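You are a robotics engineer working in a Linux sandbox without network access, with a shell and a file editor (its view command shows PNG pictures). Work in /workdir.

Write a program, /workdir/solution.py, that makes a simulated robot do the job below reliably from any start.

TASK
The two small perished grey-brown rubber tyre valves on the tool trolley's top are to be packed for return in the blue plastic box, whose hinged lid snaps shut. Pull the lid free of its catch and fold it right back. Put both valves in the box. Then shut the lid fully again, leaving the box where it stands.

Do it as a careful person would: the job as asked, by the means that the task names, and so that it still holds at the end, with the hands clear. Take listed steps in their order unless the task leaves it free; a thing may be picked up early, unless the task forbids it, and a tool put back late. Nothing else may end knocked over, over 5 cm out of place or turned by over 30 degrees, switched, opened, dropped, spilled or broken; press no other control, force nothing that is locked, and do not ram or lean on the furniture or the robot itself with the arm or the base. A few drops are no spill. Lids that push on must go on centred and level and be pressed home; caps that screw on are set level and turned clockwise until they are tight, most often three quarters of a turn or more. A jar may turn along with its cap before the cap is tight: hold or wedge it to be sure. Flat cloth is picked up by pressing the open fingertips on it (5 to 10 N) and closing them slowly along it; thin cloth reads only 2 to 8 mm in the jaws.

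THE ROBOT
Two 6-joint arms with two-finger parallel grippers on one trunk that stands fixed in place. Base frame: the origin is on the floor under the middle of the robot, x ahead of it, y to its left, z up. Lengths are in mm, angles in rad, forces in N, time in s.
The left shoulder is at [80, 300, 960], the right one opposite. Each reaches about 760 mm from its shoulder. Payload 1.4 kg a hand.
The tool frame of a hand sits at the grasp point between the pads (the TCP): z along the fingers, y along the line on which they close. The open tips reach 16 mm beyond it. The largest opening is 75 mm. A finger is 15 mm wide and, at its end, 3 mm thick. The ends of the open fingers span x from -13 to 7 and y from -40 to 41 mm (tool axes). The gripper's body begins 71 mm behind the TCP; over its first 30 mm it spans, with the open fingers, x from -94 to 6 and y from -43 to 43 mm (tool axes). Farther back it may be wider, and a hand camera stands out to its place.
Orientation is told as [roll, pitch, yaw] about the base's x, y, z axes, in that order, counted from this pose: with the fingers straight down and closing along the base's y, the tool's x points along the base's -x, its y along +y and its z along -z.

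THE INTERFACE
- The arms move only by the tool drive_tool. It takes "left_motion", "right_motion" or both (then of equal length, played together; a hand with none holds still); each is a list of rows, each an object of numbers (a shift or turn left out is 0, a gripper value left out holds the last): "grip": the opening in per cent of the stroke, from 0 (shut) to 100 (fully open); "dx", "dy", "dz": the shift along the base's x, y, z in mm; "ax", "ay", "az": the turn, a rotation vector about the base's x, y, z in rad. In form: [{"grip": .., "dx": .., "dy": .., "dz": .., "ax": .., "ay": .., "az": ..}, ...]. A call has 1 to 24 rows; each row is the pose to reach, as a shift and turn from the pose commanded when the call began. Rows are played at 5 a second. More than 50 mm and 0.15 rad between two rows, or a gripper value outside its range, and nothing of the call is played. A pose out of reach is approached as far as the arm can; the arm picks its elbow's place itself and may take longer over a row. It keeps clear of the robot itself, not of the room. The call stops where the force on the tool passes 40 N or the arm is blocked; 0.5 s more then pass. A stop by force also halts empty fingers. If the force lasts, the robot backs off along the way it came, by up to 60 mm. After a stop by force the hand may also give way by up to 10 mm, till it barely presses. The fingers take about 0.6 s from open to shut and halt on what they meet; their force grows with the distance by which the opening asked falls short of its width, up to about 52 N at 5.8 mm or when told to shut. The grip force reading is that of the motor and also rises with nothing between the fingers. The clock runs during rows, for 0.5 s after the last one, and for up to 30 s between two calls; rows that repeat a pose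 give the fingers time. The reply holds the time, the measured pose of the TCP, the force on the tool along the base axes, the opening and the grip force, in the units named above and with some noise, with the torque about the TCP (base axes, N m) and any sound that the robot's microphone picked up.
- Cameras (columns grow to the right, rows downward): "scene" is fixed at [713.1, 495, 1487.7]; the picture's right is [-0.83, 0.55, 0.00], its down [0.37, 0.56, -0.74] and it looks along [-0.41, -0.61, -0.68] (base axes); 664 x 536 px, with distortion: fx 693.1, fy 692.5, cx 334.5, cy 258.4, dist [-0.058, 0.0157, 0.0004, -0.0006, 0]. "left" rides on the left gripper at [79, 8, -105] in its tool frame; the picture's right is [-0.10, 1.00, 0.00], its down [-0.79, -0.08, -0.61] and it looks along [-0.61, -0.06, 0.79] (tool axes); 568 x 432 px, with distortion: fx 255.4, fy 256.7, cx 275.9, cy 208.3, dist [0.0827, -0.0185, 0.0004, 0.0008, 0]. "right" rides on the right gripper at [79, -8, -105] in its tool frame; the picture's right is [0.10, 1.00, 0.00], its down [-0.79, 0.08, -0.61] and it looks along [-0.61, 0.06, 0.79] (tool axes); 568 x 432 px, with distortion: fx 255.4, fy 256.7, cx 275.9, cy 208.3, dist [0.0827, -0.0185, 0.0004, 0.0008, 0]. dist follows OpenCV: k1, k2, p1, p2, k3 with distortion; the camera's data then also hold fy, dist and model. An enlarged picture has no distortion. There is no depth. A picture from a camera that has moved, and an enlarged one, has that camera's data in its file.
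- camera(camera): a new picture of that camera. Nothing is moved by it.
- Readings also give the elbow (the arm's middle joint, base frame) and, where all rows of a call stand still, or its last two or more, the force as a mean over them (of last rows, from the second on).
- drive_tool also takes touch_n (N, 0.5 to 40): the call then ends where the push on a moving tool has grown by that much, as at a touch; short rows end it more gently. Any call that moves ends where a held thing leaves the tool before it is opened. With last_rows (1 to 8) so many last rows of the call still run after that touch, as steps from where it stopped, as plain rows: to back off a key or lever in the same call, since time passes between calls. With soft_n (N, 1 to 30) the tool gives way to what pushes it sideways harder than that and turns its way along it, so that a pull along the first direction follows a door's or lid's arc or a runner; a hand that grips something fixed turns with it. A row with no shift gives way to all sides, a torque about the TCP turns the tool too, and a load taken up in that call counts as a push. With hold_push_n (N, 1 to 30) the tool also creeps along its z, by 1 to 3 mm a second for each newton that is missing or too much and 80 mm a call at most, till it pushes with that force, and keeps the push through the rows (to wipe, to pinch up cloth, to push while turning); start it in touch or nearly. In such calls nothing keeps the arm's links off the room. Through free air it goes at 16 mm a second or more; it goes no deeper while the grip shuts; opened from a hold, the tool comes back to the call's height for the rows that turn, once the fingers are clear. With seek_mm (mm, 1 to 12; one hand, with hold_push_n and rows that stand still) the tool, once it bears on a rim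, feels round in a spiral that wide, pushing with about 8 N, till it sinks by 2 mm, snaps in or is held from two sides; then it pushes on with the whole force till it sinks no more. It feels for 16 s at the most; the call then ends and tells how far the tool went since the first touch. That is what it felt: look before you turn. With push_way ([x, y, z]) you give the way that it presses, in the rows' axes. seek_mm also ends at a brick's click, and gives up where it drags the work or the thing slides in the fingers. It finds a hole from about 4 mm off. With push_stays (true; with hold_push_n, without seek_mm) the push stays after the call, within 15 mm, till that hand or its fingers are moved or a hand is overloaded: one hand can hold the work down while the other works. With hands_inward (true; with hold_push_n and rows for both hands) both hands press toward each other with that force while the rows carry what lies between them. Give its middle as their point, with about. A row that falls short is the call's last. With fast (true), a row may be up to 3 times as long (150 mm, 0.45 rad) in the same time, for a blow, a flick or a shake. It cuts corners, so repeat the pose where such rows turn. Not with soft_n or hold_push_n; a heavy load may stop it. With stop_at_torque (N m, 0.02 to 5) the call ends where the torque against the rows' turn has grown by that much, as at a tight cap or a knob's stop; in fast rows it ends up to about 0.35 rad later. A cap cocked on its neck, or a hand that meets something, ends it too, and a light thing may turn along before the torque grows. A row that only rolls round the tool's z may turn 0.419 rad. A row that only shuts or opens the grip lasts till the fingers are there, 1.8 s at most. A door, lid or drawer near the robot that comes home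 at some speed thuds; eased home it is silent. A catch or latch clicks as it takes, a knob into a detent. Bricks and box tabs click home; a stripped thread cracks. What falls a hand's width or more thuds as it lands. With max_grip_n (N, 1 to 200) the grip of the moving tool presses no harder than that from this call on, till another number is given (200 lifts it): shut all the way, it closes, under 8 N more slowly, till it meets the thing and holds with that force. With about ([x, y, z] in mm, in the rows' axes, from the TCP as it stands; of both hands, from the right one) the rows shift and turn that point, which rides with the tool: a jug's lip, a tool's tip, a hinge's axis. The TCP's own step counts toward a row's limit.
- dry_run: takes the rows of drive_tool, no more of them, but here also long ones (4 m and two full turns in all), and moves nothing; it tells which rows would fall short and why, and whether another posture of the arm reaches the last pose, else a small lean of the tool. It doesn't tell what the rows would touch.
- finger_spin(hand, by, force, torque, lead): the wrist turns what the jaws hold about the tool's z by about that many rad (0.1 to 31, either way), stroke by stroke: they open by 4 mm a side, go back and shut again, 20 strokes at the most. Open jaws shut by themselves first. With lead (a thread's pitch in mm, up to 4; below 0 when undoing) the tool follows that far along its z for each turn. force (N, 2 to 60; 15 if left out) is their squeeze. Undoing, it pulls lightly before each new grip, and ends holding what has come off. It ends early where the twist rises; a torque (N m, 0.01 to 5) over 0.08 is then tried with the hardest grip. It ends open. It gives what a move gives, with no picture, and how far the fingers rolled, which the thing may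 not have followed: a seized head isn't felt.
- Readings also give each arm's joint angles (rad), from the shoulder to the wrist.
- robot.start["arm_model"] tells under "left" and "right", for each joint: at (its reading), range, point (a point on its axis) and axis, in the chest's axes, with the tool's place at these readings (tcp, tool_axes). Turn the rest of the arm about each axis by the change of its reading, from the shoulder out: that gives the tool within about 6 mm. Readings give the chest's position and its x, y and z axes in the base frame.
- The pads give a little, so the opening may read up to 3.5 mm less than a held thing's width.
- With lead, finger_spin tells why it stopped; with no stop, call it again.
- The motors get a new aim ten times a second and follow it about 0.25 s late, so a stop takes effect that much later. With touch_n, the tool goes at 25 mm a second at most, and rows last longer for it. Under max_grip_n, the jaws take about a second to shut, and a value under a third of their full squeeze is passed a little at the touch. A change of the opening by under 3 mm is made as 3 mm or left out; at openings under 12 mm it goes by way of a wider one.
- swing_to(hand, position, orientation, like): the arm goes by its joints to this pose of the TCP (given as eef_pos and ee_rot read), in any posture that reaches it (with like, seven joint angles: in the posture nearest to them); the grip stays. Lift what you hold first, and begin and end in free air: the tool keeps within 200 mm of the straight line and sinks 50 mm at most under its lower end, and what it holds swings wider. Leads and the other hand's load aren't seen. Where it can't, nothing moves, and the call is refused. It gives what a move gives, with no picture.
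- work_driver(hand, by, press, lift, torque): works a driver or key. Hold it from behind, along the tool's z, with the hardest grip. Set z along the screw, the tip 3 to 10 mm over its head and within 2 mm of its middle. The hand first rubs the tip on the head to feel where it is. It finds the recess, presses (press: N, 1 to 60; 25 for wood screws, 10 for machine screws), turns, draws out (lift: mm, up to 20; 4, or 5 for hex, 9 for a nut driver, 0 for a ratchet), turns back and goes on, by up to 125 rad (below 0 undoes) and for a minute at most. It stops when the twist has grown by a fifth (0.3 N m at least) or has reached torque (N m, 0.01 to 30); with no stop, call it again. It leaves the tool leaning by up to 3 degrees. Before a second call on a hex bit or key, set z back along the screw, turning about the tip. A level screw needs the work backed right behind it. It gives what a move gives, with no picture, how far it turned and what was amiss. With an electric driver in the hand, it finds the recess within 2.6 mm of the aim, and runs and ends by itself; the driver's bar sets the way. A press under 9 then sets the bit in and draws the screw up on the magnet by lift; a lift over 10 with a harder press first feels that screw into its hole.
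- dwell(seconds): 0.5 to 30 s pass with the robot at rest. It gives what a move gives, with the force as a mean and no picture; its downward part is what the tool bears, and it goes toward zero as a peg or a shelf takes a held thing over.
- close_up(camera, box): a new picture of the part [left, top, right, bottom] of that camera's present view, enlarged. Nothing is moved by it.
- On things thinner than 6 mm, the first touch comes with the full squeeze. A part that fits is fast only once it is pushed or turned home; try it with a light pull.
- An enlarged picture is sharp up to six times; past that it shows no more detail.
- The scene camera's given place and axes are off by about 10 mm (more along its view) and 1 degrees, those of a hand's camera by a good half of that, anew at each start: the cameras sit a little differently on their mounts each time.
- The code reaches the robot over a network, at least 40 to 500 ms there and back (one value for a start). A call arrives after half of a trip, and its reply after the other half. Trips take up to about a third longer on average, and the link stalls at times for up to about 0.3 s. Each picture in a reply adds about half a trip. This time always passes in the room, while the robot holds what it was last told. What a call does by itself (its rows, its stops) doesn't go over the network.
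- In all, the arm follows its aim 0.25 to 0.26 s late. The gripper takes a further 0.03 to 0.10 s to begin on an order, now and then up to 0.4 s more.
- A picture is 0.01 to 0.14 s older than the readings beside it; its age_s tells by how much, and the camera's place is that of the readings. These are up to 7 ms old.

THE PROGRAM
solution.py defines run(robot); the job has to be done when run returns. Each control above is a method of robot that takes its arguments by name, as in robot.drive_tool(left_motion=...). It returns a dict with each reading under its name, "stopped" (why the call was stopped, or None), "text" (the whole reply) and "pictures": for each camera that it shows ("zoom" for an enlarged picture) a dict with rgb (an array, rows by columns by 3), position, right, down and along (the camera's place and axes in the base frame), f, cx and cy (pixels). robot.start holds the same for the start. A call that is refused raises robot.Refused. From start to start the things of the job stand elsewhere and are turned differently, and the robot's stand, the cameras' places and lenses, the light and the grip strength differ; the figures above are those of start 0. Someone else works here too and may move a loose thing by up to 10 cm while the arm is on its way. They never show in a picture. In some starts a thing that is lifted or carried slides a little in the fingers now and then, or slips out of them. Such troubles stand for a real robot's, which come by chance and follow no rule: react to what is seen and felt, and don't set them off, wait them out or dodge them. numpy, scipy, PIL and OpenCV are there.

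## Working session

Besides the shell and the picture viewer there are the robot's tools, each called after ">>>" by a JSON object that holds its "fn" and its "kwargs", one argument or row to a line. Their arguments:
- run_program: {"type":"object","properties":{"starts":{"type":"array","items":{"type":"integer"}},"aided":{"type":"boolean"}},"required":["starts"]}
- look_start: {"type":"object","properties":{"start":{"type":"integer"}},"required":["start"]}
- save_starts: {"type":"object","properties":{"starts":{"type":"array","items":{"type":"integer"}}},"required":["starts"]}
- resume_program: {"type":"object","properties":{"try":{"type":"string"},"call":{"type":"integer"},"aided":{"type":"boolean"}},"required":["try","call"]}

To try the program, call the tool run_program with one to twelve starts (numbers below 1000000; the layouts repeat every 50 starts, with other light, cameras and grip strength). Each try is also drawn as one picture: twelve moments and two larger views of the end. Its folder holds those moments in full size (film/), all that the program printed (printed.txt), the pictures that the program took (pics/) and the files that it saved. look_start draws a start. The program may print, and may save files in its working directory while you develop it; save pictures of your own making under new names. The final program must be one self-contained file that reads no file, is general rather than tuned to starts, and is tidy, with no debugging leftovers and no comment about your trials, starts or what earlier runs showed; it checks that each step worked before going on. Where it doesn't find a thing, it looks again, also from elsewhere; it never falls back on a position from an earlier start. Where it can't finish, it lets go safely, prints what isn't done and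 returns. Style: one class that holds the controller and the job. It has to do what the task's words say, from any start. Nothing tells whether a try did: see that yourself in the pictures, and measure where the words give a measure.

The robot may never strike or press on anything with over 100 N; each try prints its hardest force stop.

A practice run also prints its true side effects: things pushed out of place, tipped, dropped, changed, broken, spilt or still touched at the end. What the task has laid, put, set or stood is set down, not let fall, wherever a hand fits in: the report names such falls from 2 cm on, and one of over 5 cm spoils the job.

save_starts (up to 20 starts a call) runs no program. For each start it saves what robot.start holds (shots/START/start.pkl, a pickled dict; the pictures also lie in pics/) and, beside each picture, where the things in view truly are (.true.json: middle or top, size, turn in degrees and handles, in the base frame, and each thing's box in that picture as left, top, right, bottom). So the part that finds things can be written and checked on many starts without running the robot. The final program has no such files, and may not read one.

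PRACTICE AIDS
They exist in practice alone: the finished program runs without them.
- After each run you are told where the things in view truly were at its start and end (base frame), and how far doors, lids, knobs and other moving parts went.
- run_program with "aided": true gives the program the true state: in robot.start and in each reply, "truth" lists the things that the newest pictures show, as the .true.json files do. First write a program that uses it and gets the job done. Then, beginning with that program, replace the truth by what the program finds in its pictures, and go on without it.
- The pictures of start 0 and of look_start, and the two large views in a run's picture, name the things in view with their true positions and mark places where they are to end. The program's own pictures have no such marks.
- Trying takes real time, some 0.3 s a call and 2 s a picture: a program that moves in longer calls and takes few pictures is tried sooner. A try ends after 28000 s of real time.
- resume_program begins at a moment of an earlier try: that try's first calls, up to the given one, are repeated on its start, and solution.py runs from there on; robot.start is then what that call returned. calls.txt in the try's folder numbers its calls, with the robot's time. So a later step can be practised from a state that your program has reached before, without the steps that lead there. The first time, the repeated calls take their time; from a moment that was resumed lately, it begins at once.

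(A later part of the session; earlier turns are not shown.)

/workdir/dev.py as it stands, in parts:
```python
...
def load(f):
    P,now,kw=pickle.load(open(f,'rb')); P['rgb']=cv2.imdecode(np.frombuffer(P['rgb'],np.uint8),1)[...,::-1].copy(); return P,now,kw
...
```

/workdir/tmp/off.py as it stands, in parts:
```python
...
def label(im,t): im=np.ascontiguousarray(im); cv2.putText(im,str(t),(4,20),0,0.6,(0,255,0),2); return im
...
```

>>> {"fn": "run_program", "kwargs": {
  "starts": [30,31,32,33,34,35,36,37,38,39]
}}

```text
start 30: the program ran to its end; ended at 320 s after 217 calls; force stops 0; side effects: none; picture: runs/080_start30/film.png
truly, at the start (base frame, mm): lunch box lid middle [482.0, 149.0, 837.0], turned to -0.0 degrees (shut 0.0, open 105.0); perished snap-in valve middle [573.0, -100.0, 779.0], turned -133.0 degrees; perished snap-in valve middle [573.0, -149.0, 779.0], turned -172.0 degrees; leak finder bottle middle [570.0, -245.0, 865.0], turned -110.0 degrees; lunch box middle [485.0, 149.0, 791.0], turned -96.0 degrees; sockets drawer middle [538.0, 45.0, 676.0], slid to 0.0 (shut 0.0, open 349.0); paste brush middle [693.0, -73.0, 778.0], turned -98.0 degrees; spanners drawer middle [538.0, 45.0, 601.0], slid to 0.0 (shut 0.0, open 349.0)
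truly, at the end (base frame, mm): lunch box lid middle [483.0, 151.0, 837.0], turned to -0.0 degrees (shut 0.0, open 105.0); leak finder bottle middle [570.0, -245.0, 865.0], turned -110.0 degrees; lunch box middle [486.0, 150.0, 791.0], turned -97.0 degrees
truly, parts that move: lunch box lid turns from 0 (shut) to 105 (open) degrees: -0 at the start, -0 to 105 on the way, -0 at the end; sockets drawer slides from 0 (shut) to 349 (open) mm: 0 at the start, 0 to 0 on the way, 0 at the end; spanners drawer slides from 0 (shut) to 349 (open) mm: 0 at the start, 0 to 0 on the way, 0 at the end; valves drawer slides from 0 (shut) to 349 (open) mm: 0 at the start, 0 to 0 on the way, 0 at the end; air tools drawer slides from 0 (shut) to 349 (open) mm: 0 at the start, 0 to 0 on the way, 0 at the end; found parts drawer slides from 0 (shut) to 120 (open) mm: 0 at the start, 0 to 0 on the way, 0 at the end

start 31: the program ran to its end; ended at 346 s after 199 calls; force stops 0; side effects: none; picture: runs/080_start31/film.png
truly, at the start (base frame, mm): lunch box lid middle [559.0, 202.0, 837.0], turned to -0.0 degrees (shut 0.0, open 105.0); perished snap-in valve middle [573.0, -100.0, 779.0], turned -133.0 degrees; perished snap-in valve middle [573.0, -149.0, 779.0], turned -172.0 degrees; leak finder bottle middle [570.0, -245.0, 865.0], turned -110.0 degrees; lunch box middle [561.0, 203.0, 791.0], turned -59.0 degrees; sockets drawer middle [538.0, 45.0, 676.0], slid to 0.0 (shut 0.0, open 349.0); paste brush middle [693.0, -73.0, 778.0], turned -98.0 degrees; spanners drawer middle [538.0, 45.0, 601.0], slid to 0.0 (shut 0.0, open 349.0)
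truly, at the end (base frame, mm): lunch box lid middle [551.0, 207.0, 837.0], turned to -0.0 degrees (shut 0.0, open 105.0); leak finder bottle middle [570.0, -245.0, 865.0], turned -110.0 degrees; lunch box middle [553.0, 209.0, 791.0], turned -59.0 degrees
truly, parts that move: lunch box lid turns from 0 (shut) to 105 (open) degrees: -0 at the start, -0 to 105 on the way, -0 at the end; sockets drawer slides from 0 (shut) to 349 (open) mm: 0 at the start, 0 to 0 on the way, 0 at the end; spanners drawer slides from 0 (shut) to 349 (open) mm: 0 at the start, 0 to 0 on the way, 0 at the end; valves drawer slides from 0 (shut) to 349 (open) mm: 0 at the start, 0 to 0 on the way, 0 at the end; air tools drawer slides from 0 (shut) to 349 (open) mm: 0 at the start, 0 to 0 on the way, 0 at the end; found parts drawer slides from 0 (shut) to 120 (open) mm: 0 at the start, 0 to 0 on the way, 0 at the end

start 32: the program ran to its end; ended at 340 s after 207 calls; force stops 0; side effects: none; picture: runs/080_start32/film.png
truly, at the start (base frame, mm): lunch box lid middle [435.0, 135.0, 837.0], turned to -0.0 degrees (shut 0.0, open 105.0); perished snap-in valve middle [473.0, -50.0, 779.0], turned -133.0 degrees; perished snap-in valve middle [473.0, -99.0, 779.0], turned -172.0 degrees; leak finder bottle middle [470.0, -195.0, 865.0], turned -110.0 degrees; lunch box middle [438.0, 135.0, 791.0], turned -91.0 degrees; fire hose nozzle middle [620.0, -415.0, 975.0], turned -90.0 degrees; sockets drawer middle [438.0, 95.0, 676.0], slid to 0.0 (shut 0.0, open 349.0); paste brush middle [593.0, -23.0, 778.0], turned -98.0 degrees; spanners drawer middle [438.0, 95.0, 601.0], slid to 0.0 (shut 0.0, open 349.0); long tyre lever middle [690.0, 95.0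, 777.0], turned -88.0 degrees; fire hose door middle [551.0, -584.0, 1152.0], turned to 0.0 degrees (shut 0.0, open 70.0); valves drawer middle [431.0, 95.0, 510.0], slid to 0.0 (shut 0.0, open 349.0)
truly, at the end (base frame, mm): lunch box lid middle [436.0, 136.0, 837.0], turned to -0.0 degrees (shut 0.0, open 105.0); leak finder bottle middle [470.0, -195.0, 865.0], turned -110.0 degrees; lunch box middle [439.0, 136.0, 791.0], turned -89.0 degrees; fire hose nozzle middle [620.0, -415.0, 975.0], turned -90.0 degrees; fire hose door middle [551.0, -584.0, 1152.0], turned to 0.0 degrees (shut 0.0, open 70.0)
truly, parts that move: lunch box lid turns from 0 (shut) to 105 (open) degrees: -0 at the start, -0 to 105 on the way, -0 at the end; sockets drawer slides from 0 (shut) to 349 (open) mm: 0 at the start, 0 to 0 on the way, 0 at the end; spanners drawer slides from 0 (shut) to 349 (open) mm: 0 at the start, 0 to 0 on the way, 0 at the end; fire hose door turns from 0 (shut) to 70 (open) degrees: 0 at the start, 0 to 0 on the way, 0 at the end; valves drawer slides from 0 (shut) to 349 (open) mm: 0 at the start, 0 to 0 on the way, 0 at the end; air tools drawer slides from 0 (shut) to 349 (open) mm: 0 at the start, 0 to 0 on the way, 0 at the end; found parts drawer slides from 0 (shut) to 120 (open) mm: 0 at the start, 0 to 0 on the way, 0 at the end; green air seal drawer slides from 0 (shut) to 120 (open) mm: -0 at the start, -0 to -0 on the way, -0 at the end

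start 33: the program ran to its end; ended at 338 s after 236 calls; force stops 0; side effects: none; picture: runs/080_start33/film.png
truly, at the start (base frame, mm): lunch box lid middle [442.0, 148.0, 837.0], turned to -0.0 degrees (shut 0.0, open 105.0); perished snap-in valve middle [473.0, -100.0, 779.0], turned -133.0 degrees; perished snap-in valve middle [473.0, -149.0, 779.0], turned -172.0 degrees; leak finder bottle middle [470.0, -245.0, 865.0], turned -110.0 degrees; lunch box middle [439.0, 147.0, 791.0], turned 107.0 degrees; sockets drawer middle [438.0, 45.0, 676.0], slid to 0.0 (shut 0.0, open 349.0); paste brush middle [593.0, -73.0, 778.0], turned -98.0 degrees; spanners drawer middle [438.0, 45.0, 601.0], slid to 0.0 (shut 0.0, open 349.0); long tyre lever middle [690.0, 45.0, 777.0], turned -88.0 degrees
truly, at the end (base frame, mm): lunch box lid middle [439.0, 148.0, 837.0], turned to -0.0 degrees (shut 0.0, open 105.0); leak finder bottle middle [470.0, -245.0, 865.0], turned -110.0 degrees; lunch box middle [437.0, 148.0, 791.0], turned 107.0 degrees; fire hose nozzle middle [620.0, -465.0, 975.0], turned -90.0 degrees
truly, parts that move: lunch box lid turns from 0 (shut) to 105 (open) degrees: -0 at the start, -0 to 105 on the way, -0 at the end; sockets drawer slides from 0 (shut) to 349 (open) mm: 0 at the start, 0 to 0 on the way, 0 at the end; spanners drawer slides from 0 (shut) to 349 (open) mm: 0 at the start, 0 to 0 on the way, 0 at the end; fire hose door turns from 0 (shut) to 70 (open) degrees: 0 at the start, 0 to 0 on the way, 0 at the end; valves drawer slides from 0 (shut) to 349 (open) mm: 0 at the start, 0 to 0 on the way, 0 at the end; air tools drawer slides from 0 (shut) to 349 (open) mm: 0 at the start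, 0 to 0 on the way, 0 at the end; found parts drawer slides from 0 (shut) to 120 (open) mm: 0 at the start, 0 to 0 on the way, 0 at the end; green air seal drawer slides from 0 (shut) to 120 (open) mm: -0 at the start, -0 to -0 on the way, -0 at the end

start 34: the program ran to its end; ended at 308 s after 194 calls; force stops 1, the hardest at 40 N; side effects: none; picture: runs/080_start34/film.png
truly, at the start (base frame, mm): lunch box lid middle [403.0, 180.0, 837.0], turned to -0.0 degrees (shut 0.0, open 105.0); perished snap-in valve middle [473.0, -50.0, 779.0], turned -133.0 degrees; perished snap-in valve middle [473.0, -99.0, 779.0], turned -172.0 degrees; leak finder bottle middle [470.0, -195.0, 865.0], turned -110.0 degrees; lunch box middle [405.0, 181.0, 791.0], turned -60.0 degrees; sockets drawer middle [438.0, 95.0, 676.0], slid to 0.0 (shut 0.0, open 349.0); paste brush middle [593.0, -23.0, 778.0], turned -98.0 degrees; spanners drawer middle [438.0, 95.0, 601.0], slid to 0.0 (shut 0.0, open 349.0); long tyre lever middle [690.0, 95.0, 777.0], turned -88.0 degrees; fire hose door middle [551.0, -584.0, 1152.0], turned to 0.0 degrees (shut 0.0, open 70.0); valves drawer middle [431.0, 95.0, 510.0], slid to 0.0 (shut 0.0, open 349.0)
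truly, at the end (base frame, mm): lunch box lid middle [405.0, 185.0, 837.0], turned to -0.0 degrees (shut 0.0, open 105.0); leak finder bottle middle [470.0, -195.0, 865.0], turned -110.0 degrees; lunch box middle [407.0, 186.0, 791.0], turned -63.0 degrees; fire hose nozzle middle [620.0, -415.0, 975.0], turned -90.0 degrees
truly, parts that move: lunch box lid turns from 0 (shut) to 105 (open) degrees: -0 at the start, -0 to 105 on the way, -0 at the end; sockets drawer slides from 0 (shut) to 349 (open) mm: 0 at the start, 0 to 0 on the way, 0 at the end; spanners drawer slides from 0 (shut) to 349 (open) mm: 0 at the start, 0 to 0 on the way, 0 at the end; fire hose door turns from 0 (shut) to 70 (open) degrees: 0 at the start, 0 to 0 on the way, 0 at the end; valves drawer slides from 0 (shut) to 349 (open) mm: 0 at the start, 0 to 0 on the way, 0 at the end; air tools drawer slides from 0 (shut) to 349 (open) mm: 0 at the start, 0 to 0 on the way, 0 at the end; found parts drawer slides from 0 (shut) to 120 (open) mm: 0 at the start, 0 to 0 on the way, 0 at the end; green air seal drawer slides from 0 (shut) to 120 (open) mm: -0 at the start, -0 to -0 on the way, -0 at the end

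start 35: the program ran to its end; ended at 300 s after 189 calls; force stops 1, the hardest at 40 N; side effects: none; picture: runs/080_start35/film.png
truly, at the start (base frame, mm): lunch box lid middle [469.0, 70.0, 837.0], turned to -0.0 degrees (shut 0.0, open 105.0); perished snap-in valve middle [523.0, -100.0, 779.0], turned -133.0 degrees; perished snap-in valve middle [523.0, -149.0, 779.0], turned -172.0 degrees; leak finder bottle middle [520.0, -245.0, 865.0], turned -110.0 degrees; lunch box middle [471.0, 72.0, 791.0], turned -43.0 degrees; paste brush middle [643.0, -73.0, 778.0], turned -98.0 degrees; sockets drawer middle [488.0, 45.0, 676.0], slid to 0.0 (shut 0.0, open 349.0); spanners drawer middle [488.0, 45.0, 601.0], slid to 0.0 (shut 0.0, open 349.0); long tyre lever middle [740.0, 45.0, 777.0], turned -88.0 degrees
truly, at the end (base frame, mm): lunch box lid middle [474.0, 72.0, 837.0], turned to -0.0 degrees (shut 0.0, open 105.0); leak finder bottle middle [520.0, -245.0, 865.0], turned -110.0 degrees
truly, parts that move: lunch box lid turns from 0 (shut) to 105 (open) degrees: -0 at the start, -0 to 105 on the way, -0 at the end; sockets drawer slides from 0 (shut) to 349 (open) mm: 0 at the start, 0 to 0 on the way, 0 at the end; spanners drawer slides from 0 (shut) to 349 (open) mm: 0 at the start, 0 to 0 on the way, 0 at the end; valves drawer slides from 0 (shut) to 349 (open) mm: 0 at the start, 0 to 0 on the way, 0 at the end; air tools drawer slides from 0 (shut) to 349 (open) mm: 0 at the start, 0 to 0 on the way, 0 at the end; found parts drawer slides from 0 (shut) to 120 (open) mm: 0 at the start, 0 to 0 on the way, 0 at the end

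start 36: the program ran to its end; ended at 343 s after 198 calls; force stops 2, the hardest at 40 N; side effects: none; picture: runs/080_start36/film.png
truly, at the start (base frame, mm): lunch box lid middle [463.0, 154.0, 837.0], turned to -0.0 degrees (shut 0.0, open 105.0); perished snap-in valve middle [473.0, -100.0, 779.0], turned -133.0 degrees; perished snap-in valve middle [473.0, -149.0, 779.0], turned -172.0 degrees; leak finder bottle middle [470.0, -245.0, 865.0], turned -110.0 degrees; lunch box middle [466.0, 154.0, 791.0], turned -82.0 degrees; sockets drawer middle [438.0, 45.0, 676.0], slid to 0.0 (shut 0.0, open 349.0); paste brush middle [593.0, -73.0, 778.0], turned -98.0 degrees; spanners drawer middle [438.0, 45.0, 601.0], slid to 0.0 (shut 0.0, open 349.0); long tyre lever middle [690.0, 45.0, 777.0], turned -88.0 degrees
truly, at the end (base frame, mm): lunch box lid middle [473.0, 157.0, 837.0], turned to -0.0 degrees (shut 0.0, open 105.0); leak finder bottle middle [470.0, -245.0, 865.0], turned -110.0 degrees; lunch box middle [476.0, 157.0, 791.0], turned -81.0 degrees; fire hose nozzle middle [620.0, -465.0, 975.0], turned -90.0 degrees
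truly, parts that move: lunch box lid turns from 0 (shut) to 105 (open) degrees: -0 at the start, -0 to 105 on the way, -0 at the end; sockets drawer slides from 0 (shut) to 349 (open) mm: 0 at the start, 0 to 0 on the way, 0 at the end; spanners drawer slides from 0 (shut) to 349 (open) mm: 0 at the start, 0 to 0 on the way, 0 at the end; fire hose door turns from 0 (shut) to 70 (open) degrees: 0 at the start, 0 to 0 on the way, 0 at the end; valves drawer slides from 0 (shut) to 349 (open) mm: 0 at the start, 0 to 0 on the way, 0 at the end; found parts drawer slides from 0 (shut) to 120 (open) mm: 0 at the start, 0 to 0 on the way, 0 at the end; green air seal drawer slides from 0 (shut) to 120 (open) mm: -0 at the start, -0 to -0 on the way, -0 at the end; air tools drawer slides from 0 (shut) to 349 (open) mm: 0 at the start, 0 to 0 on the way, 0 at the end

start 37: the program ran to its end; ended at 340 s after 196 calls; force stops 0; side effects: none; picture: runs/080_start37/film.png
truly, at the start (base frame, mm): lunch box lid middle [443.0, 21.0, 837.0], turned to -0.0 degrees (shut 0.0, open 105.0); perished snap-in valve middle [523.0, -150.0, 779.0], turned -133.0 degrees; perished snap-in valve middle [523.0, -199.0, 779.0], turned -172.0 degrees; leak finder bottle middle [520.0, -295.0, 865.0], turned -110.0 degrees; lunch box middle [446.0, 20.0, 791.0], turned -101.0 degrees; paste brush middle [643.0, -123.0, 778.0], turned -98.0 degrees; sockets drawer middle [488.0, -5.0, 676.0], slid to 0.0 (shut 0.0, open 349.0); spanners drawer middle [488.0, -5.0, 601.0], slid to 0.0 (shut 0.0, open 349.0)
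truly, at the end (base frame, mm): lunch box lid middle [448.0, 23.0, 837.0], turned to -0.0 degrees (shut 0.0, open 105.0); leak finder bottle middle [520.0, -295.0, 865.0], turned -110.0 degrees; lunch box middle [450.0, 23.0, 791.0], turned -101.0 degrees
truly, parts that move: lunch box lid turns from 0 (shut) to 105 (open) degrees: -0 at the start, -0 to 105 on the way, -0 at the end; sockets drawer slides from 0 (shut) to 349 (open) mm: 0 at the start, 0 to 0 on the way, 0 at the end; spanners drawer slides from 0 (shut) to 349 (open) mm: 0 at the start, 0 to 0 on the way, 0 at the end; valves drawer slides from 0 (shut) to 349 (open) mm: 0 at the start, 0 to 0 on the way, 0 at the end; air tools drawer slides from 0 (shut) to 349 (open) mm: 0 at the start, 0 to 0 on the way, 0 at the end; found parts drawer slides from 0 (shut) to 120 (open) mm: 0 at the start, 0 to 0 on the way, 0 at the end; green air seal drawer slides from 0 (shut) to 120 (open) mm: -0 at the start, -0 to -0 on the way, -0 at the end

start 38: the program ran to its end; ended at 338 s after 250 calls; force stops 0; side effects: none; picture: runs/080_start38/film.png
truly, at the start (base frame, mm): lunch box lid middle [462.0, 155.0, 837.0], turned to -0.0 degrees (shut 0.0, open 105.0); perished snap-in valve middle [523.0, -150.0, 779.0], turned -133.0 degrees; perished snap-in valve middle [523.0, -199.0, 779.0], turned -172.0 degrees; leak finder bottle middle [520.0, -295.0, 865.0], turned -110.0 degrees; lunch box middle [459.0, 155.0, 791.0], turned 94.0 degrees; paste brush middle [643.0, -123.0, 778.0], turned -98.0 degrees; sockets drawer middle [488.0, -5.0, 676.0], slid to 0.0 (shut 0.0, open 349.0); spanners drawer middle [488.0, -5.0, 601.0], slid to 0.0 (shut 0.0, open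 349.0)
truly, at the end (base frame, mm): lunch box lid middle [463.0, 155.0, 837.0], turned to -0.0 degrees (shut 0.0, open 105.0); leak finder bottle middle [520.0, -295.0, 865.0], turned -110.0 degrees; lunch box middle [460.0, 155.0, 791.0], turned 95.0 degrees
truly, parts that move: lunch box lid turns from 0 (shut) to 105 (open) degrees: -0 at the start, -0 to 105 on the way, -0 at the end; sockets drawer slides from 0 (shut) to 349 (open) mm: 0 at the start, 0 to 0 on the way, 0 at the end; spanners drawer slides from 0 (shut) to 349 (open) mm: 0 at the start, 0 to 0 on the way, 0 at the end; valves drawer slides from 0 (shut) to 349 (open) mm: 0 at the start, 0 to 0 on the way, 0 at the end; found parts drawer slides from 0 (shut) to 120 (open) mm: 0 at the start, 0 to 0 on the way, 0 at the end; green air seal drawer slides from 0 (shut) to 120 (open) mm: -0 at the start, -0 to -0 on the way, -0 at the end; purple hub ring drawer slides from 0 (shut) to 120 (open) mm: 0 at the start, 0 to 0 on the way, 0 at the end; small tube patch drawer slides from 0 (shut) to 120 (open) mm: 0 at the start, 0 to 0 on the way, 0 at the end

start 39: the program ran to its end; ended at 272 s after 164 calls; force stops 0; side effects: none; picture: runs/080_start39/film.png
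truly, at the start (base frame, mm): lunch box lid middle [471.0, 262.0, 837.0], turned to -0.0 degrees (shut 0.0, open 105.0); perished snap-in valve middle [473.0, -50.0, 779.0], turned -133.0 degrees; perished snap-in valve middle [473.0, -99.0, 779.0], turned -172.0 degrees; leak finder bottle middle [470.0, -195.0, 865.0], turned -110.0 degrees; lunch box middle [472.0, 265.0, 791.0], turned -12.0 degrees; sockets drawer middle [438.0, 95.0, 676.0], slid to 0.0 (shut 0.0, open 349.0); paste brush middle [593.0, -23.0, 778.0], turned -98.0 degrees; spanners drawer middle [438.0, 95.0, 601.0], slid to 0.0 (shut 0.0, open 349.0); long tyre lever middle [690.0, 95.0, 777.0], turned -88.0 degrees; fire hose door middle [551.0, -584.0, 1152.0], turned to 0.0 degrees (shut 0.0, open 70.0); valves drawer middle [431.0, 95.0, 510.0], slid to 0.0 (shut 0.0, open 349.0)
truly, at the end (base frame, mm): lunch box lid middle [472.0, 263.0, 837.0], turned to -0.0 degrees (shut 0.0, open 105.0); leak finder bottle middle [470.0, -195.0, 865.0], turned -110.0 degrees; lunch box middle [472.0, 266.0, 791.0], turned -11.0 degrees; fire hose door middle [551.0, -584.0, 1152.0], turned to 0.0 degrees (shut 0.0, open 70.0)
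truly, parts that move: lunch box lid turns from 0 (shut) to 105 (open) degrees: -0 at the start, -0 to 105 on the way, -0 at the end; sockets drawer slides from 0 (shut) to 349 (open) mm: 0 at the start, 0 to 0 on the way, 0 at the end; spanners drawer slides from 0 (shut) to 349 (open) mm: 0 at the start, 0 to 0 on the way, 0 at the end; fire hose door turns from 0 (shut) to 70 (open) degrees: 0 at the start, 0 to 0 on the way, 0 at the end; valves drawer slides from 0 (shut) to 349 (open) mm: 0 at the start, 0 to 0 on the way, 0 at the end; air tools drawer slides from 0 (shut) to 349 (open) mm: 0 at the start, 0 to 0 on the way, 0 at the end; found parts drawer slides from 0 (shut) to 120 (open) mm: 0 at the start, 0 to 0 on the way, 0 at the end; old nuts drawer slides from 0 (shut) to 120 (open) mm: 0 at the start, 0 to 0 on the way, 0 at the end
```

```bash
cd /workdir/runs && ls 080_start30 080_start30/pics | head -16; cat 080_start*/printed.txt | head; sed -n 1,3p 080_start30/calls.txt; grep -v "drive_tool$\|camera$" 080_start3[456]/calls.txt | head; cat $(ls 080_start30/pics/*.json | sed -n 20p) | head -c 600
```

```text
080_start30:
calls.txt
film
film.png
pics
printed.txt
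solution.py

080_start30/pics:
000_left.json
000_left.png
000_right.json
000_right.png
000_scene.json
000_scene.png
002_left.json
1 1.8 s drive_tool
2 1.9 s camera
3 2.0 s camera
{"position": [414.8, 337.8, 981.9], "right": [0.2071, 0.9244, -0.3204], "down": [0.7411, 0.0655, 0.6682], "along": [0.6386, -0.3758, -0.6715], "f": 255.4, "cx": 275.9, "cy": 208.3, "fy": 256.7, "dist": [0.0827, -0.0185, 0.0004, 0.0008, 0], "model": "radial", "age_s": 0.105}
```

```bash
cd /workdir/tmp && cat > inside.py <<'EOF'
# sheet of the last left picture of each run that looks into the open box
import sys,glob,os,json,cv2,numpy as np
from scipy import ndimage
tiles=[]
for run in sorted(glob.glob('../runs/%s_*'%sys.argv[1])):
    best=None
    for f in sorted(glob.glob(run+'/pics/*_left.png')):
        J=json.load(open(f[:-3]+'json'))
        if J['position'][2]<1080: continue
        im=cv2.imread(f); b,g,r=cv2.GaussianBlur(im,(0,0),.8).astype(float).transpose(2,0,1)
        m=ndimage.binary_opening((b>1.18*np.maximum(r,g))&(b-r>30)|((b>235)&(b-r>15)),iterations=2); L,n=ndimage.label(m)
        if not n: continue
        k=np.bincount(L[230:,150:420].ravel(),minlength=2)[1:].argmax()+1; m=L==k; holes=ndimage.binary_fill_holes(m)&~m
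        if ndimage.binary_opening(holes&(b<200)).sum()>60:
            v,u=np.argwhere(holes).mean(0); best=f,im,u,v
    f,im,u,v=best; t=cv2.resize(cv2.getRectSubPix(im,(180,150),(u,v)),None,fx=1.7,fy=1.7,interpolation=cv2.INTER_CUBIC)
    cv2.putText(t,run.split('start')[1]+':'+os.path.basename(f)[:3],(4,18),0,.6,(0,255,0),2); tiles.append(t)
while len(tiles)%5: tiles.append(tiles[0]*0)
cv2.imwrite('m.png',np.vstack([np.hstack(tiles[i:i+5]) for i in range(0,len(tiles),5)]))
EOF
python inside.py 080
```

```text
(no output)
```

View /workdir/tmp/m.png

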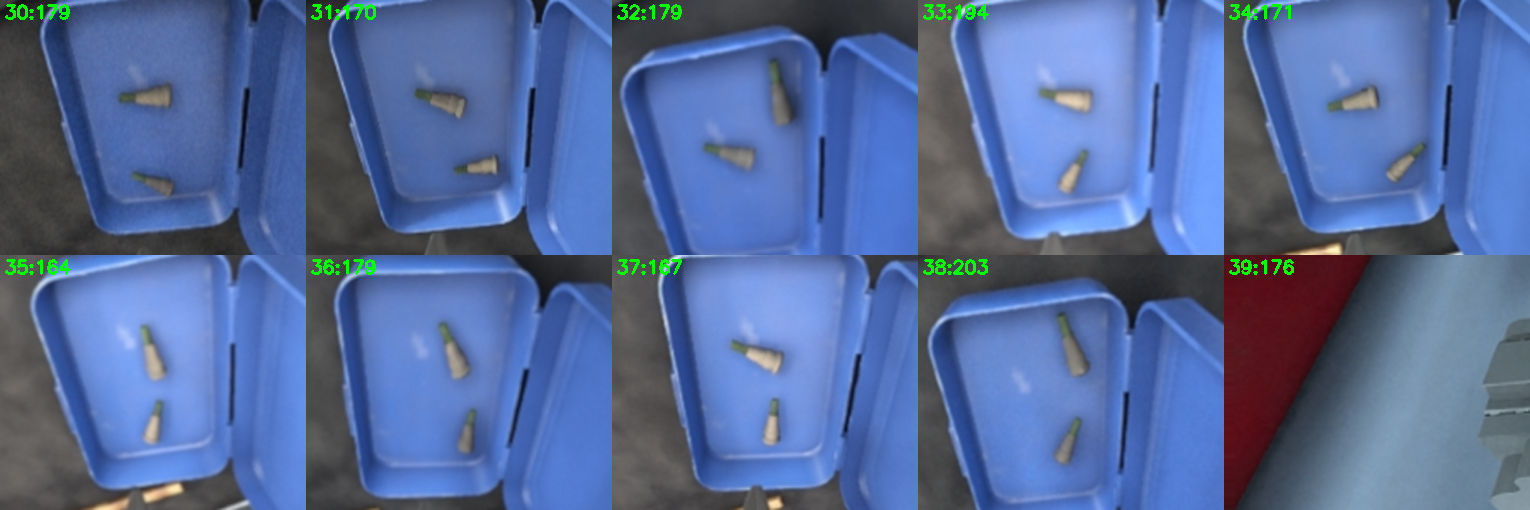

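```bash
cd /workdir/tmp && sed -i "s/if J\['position'\]\[2\]<1080: continue/if J['position'][2]<1080 or J['along'][2]>-0.85: continue/" inside.py && sed -i "s/m=ndimage.binary_opening((b>1.18\*np.maximum(r,g))/m=ndimage.binary_opening((b>1.25*np.maximum(r,g))/" inside.py && python inside.py 080 && python -c "
import cv2; im=cv2.imread('m.png'); cv2.imwrite('m.png',im[255:,918:])"
```

```text
Traceback (most recent call last):
  File "/workdir/tmp/inside.py", line 16, in <module>
    f,im,u,v=best; t=cv2.resize(cv2.getRectSubPix(im,(180,150),(u,v)),None,fx=1.7,fy=1.7,interpolation=cv2.INTER_CUBIC)
    ^^^^^^^^
TypeError: cannot unpack non-iterable NoneType object
```

View /workdir/tmp/m.png

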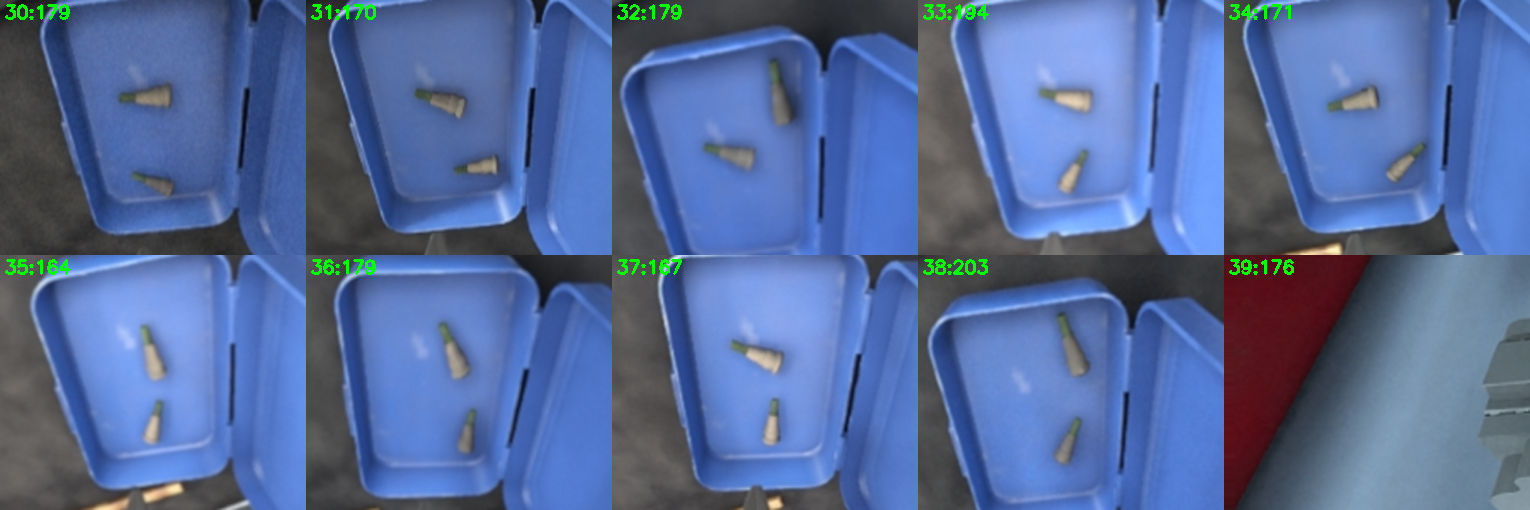

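View /workdir/runs/080_start39/film.png

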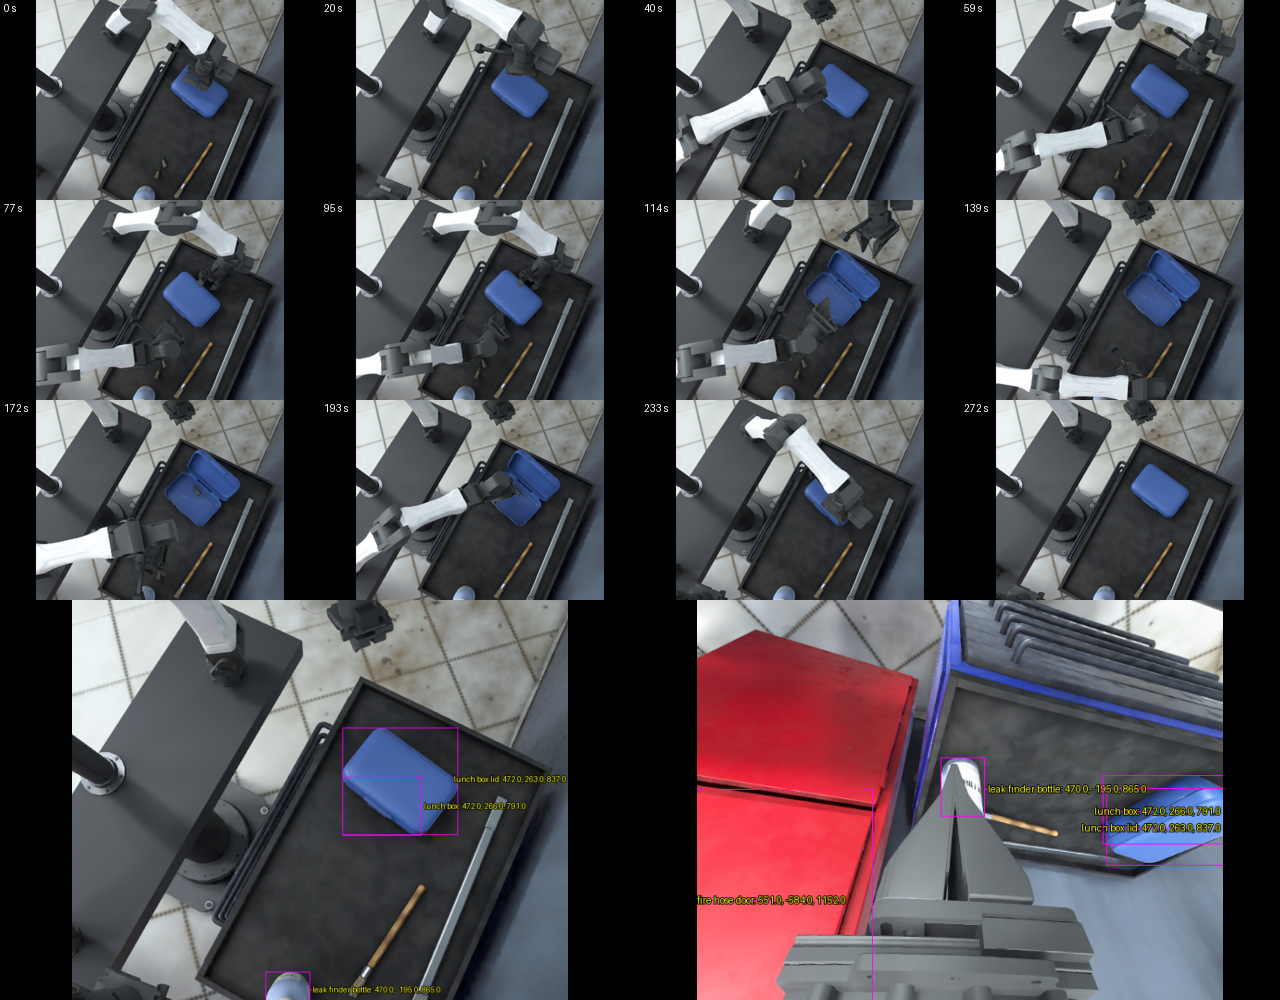

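```bash
cd /workdir/tmp && sed -i "s/\[2\]>-0.85/[2]>-0.7/" inside.py && python inside.py 080 && python -c "
import cv2; im=cv2.imread('m.png'); cv2.imwrite('m39.png',im[255:,1224:])"
```

```text
Traceback (most recent call last):
  File "/workdir/tmp/inside.py", line 16, in <module>
    f,im,u,v=best; t=cv2.resize(cv2.getRectSubPix(im,(180,150),(u,v)),None,fx=1.7,fy=1.7,interpolation=cv2.INTER_CUBIC)
    ^^^^^^^^
TypeError: cannot unpack non-iterable NoneType object
```

View /workdir/tmp/m39.png

```text
The path /workdir/tmp/m39.png does not exist. Please provide a valid path.
```

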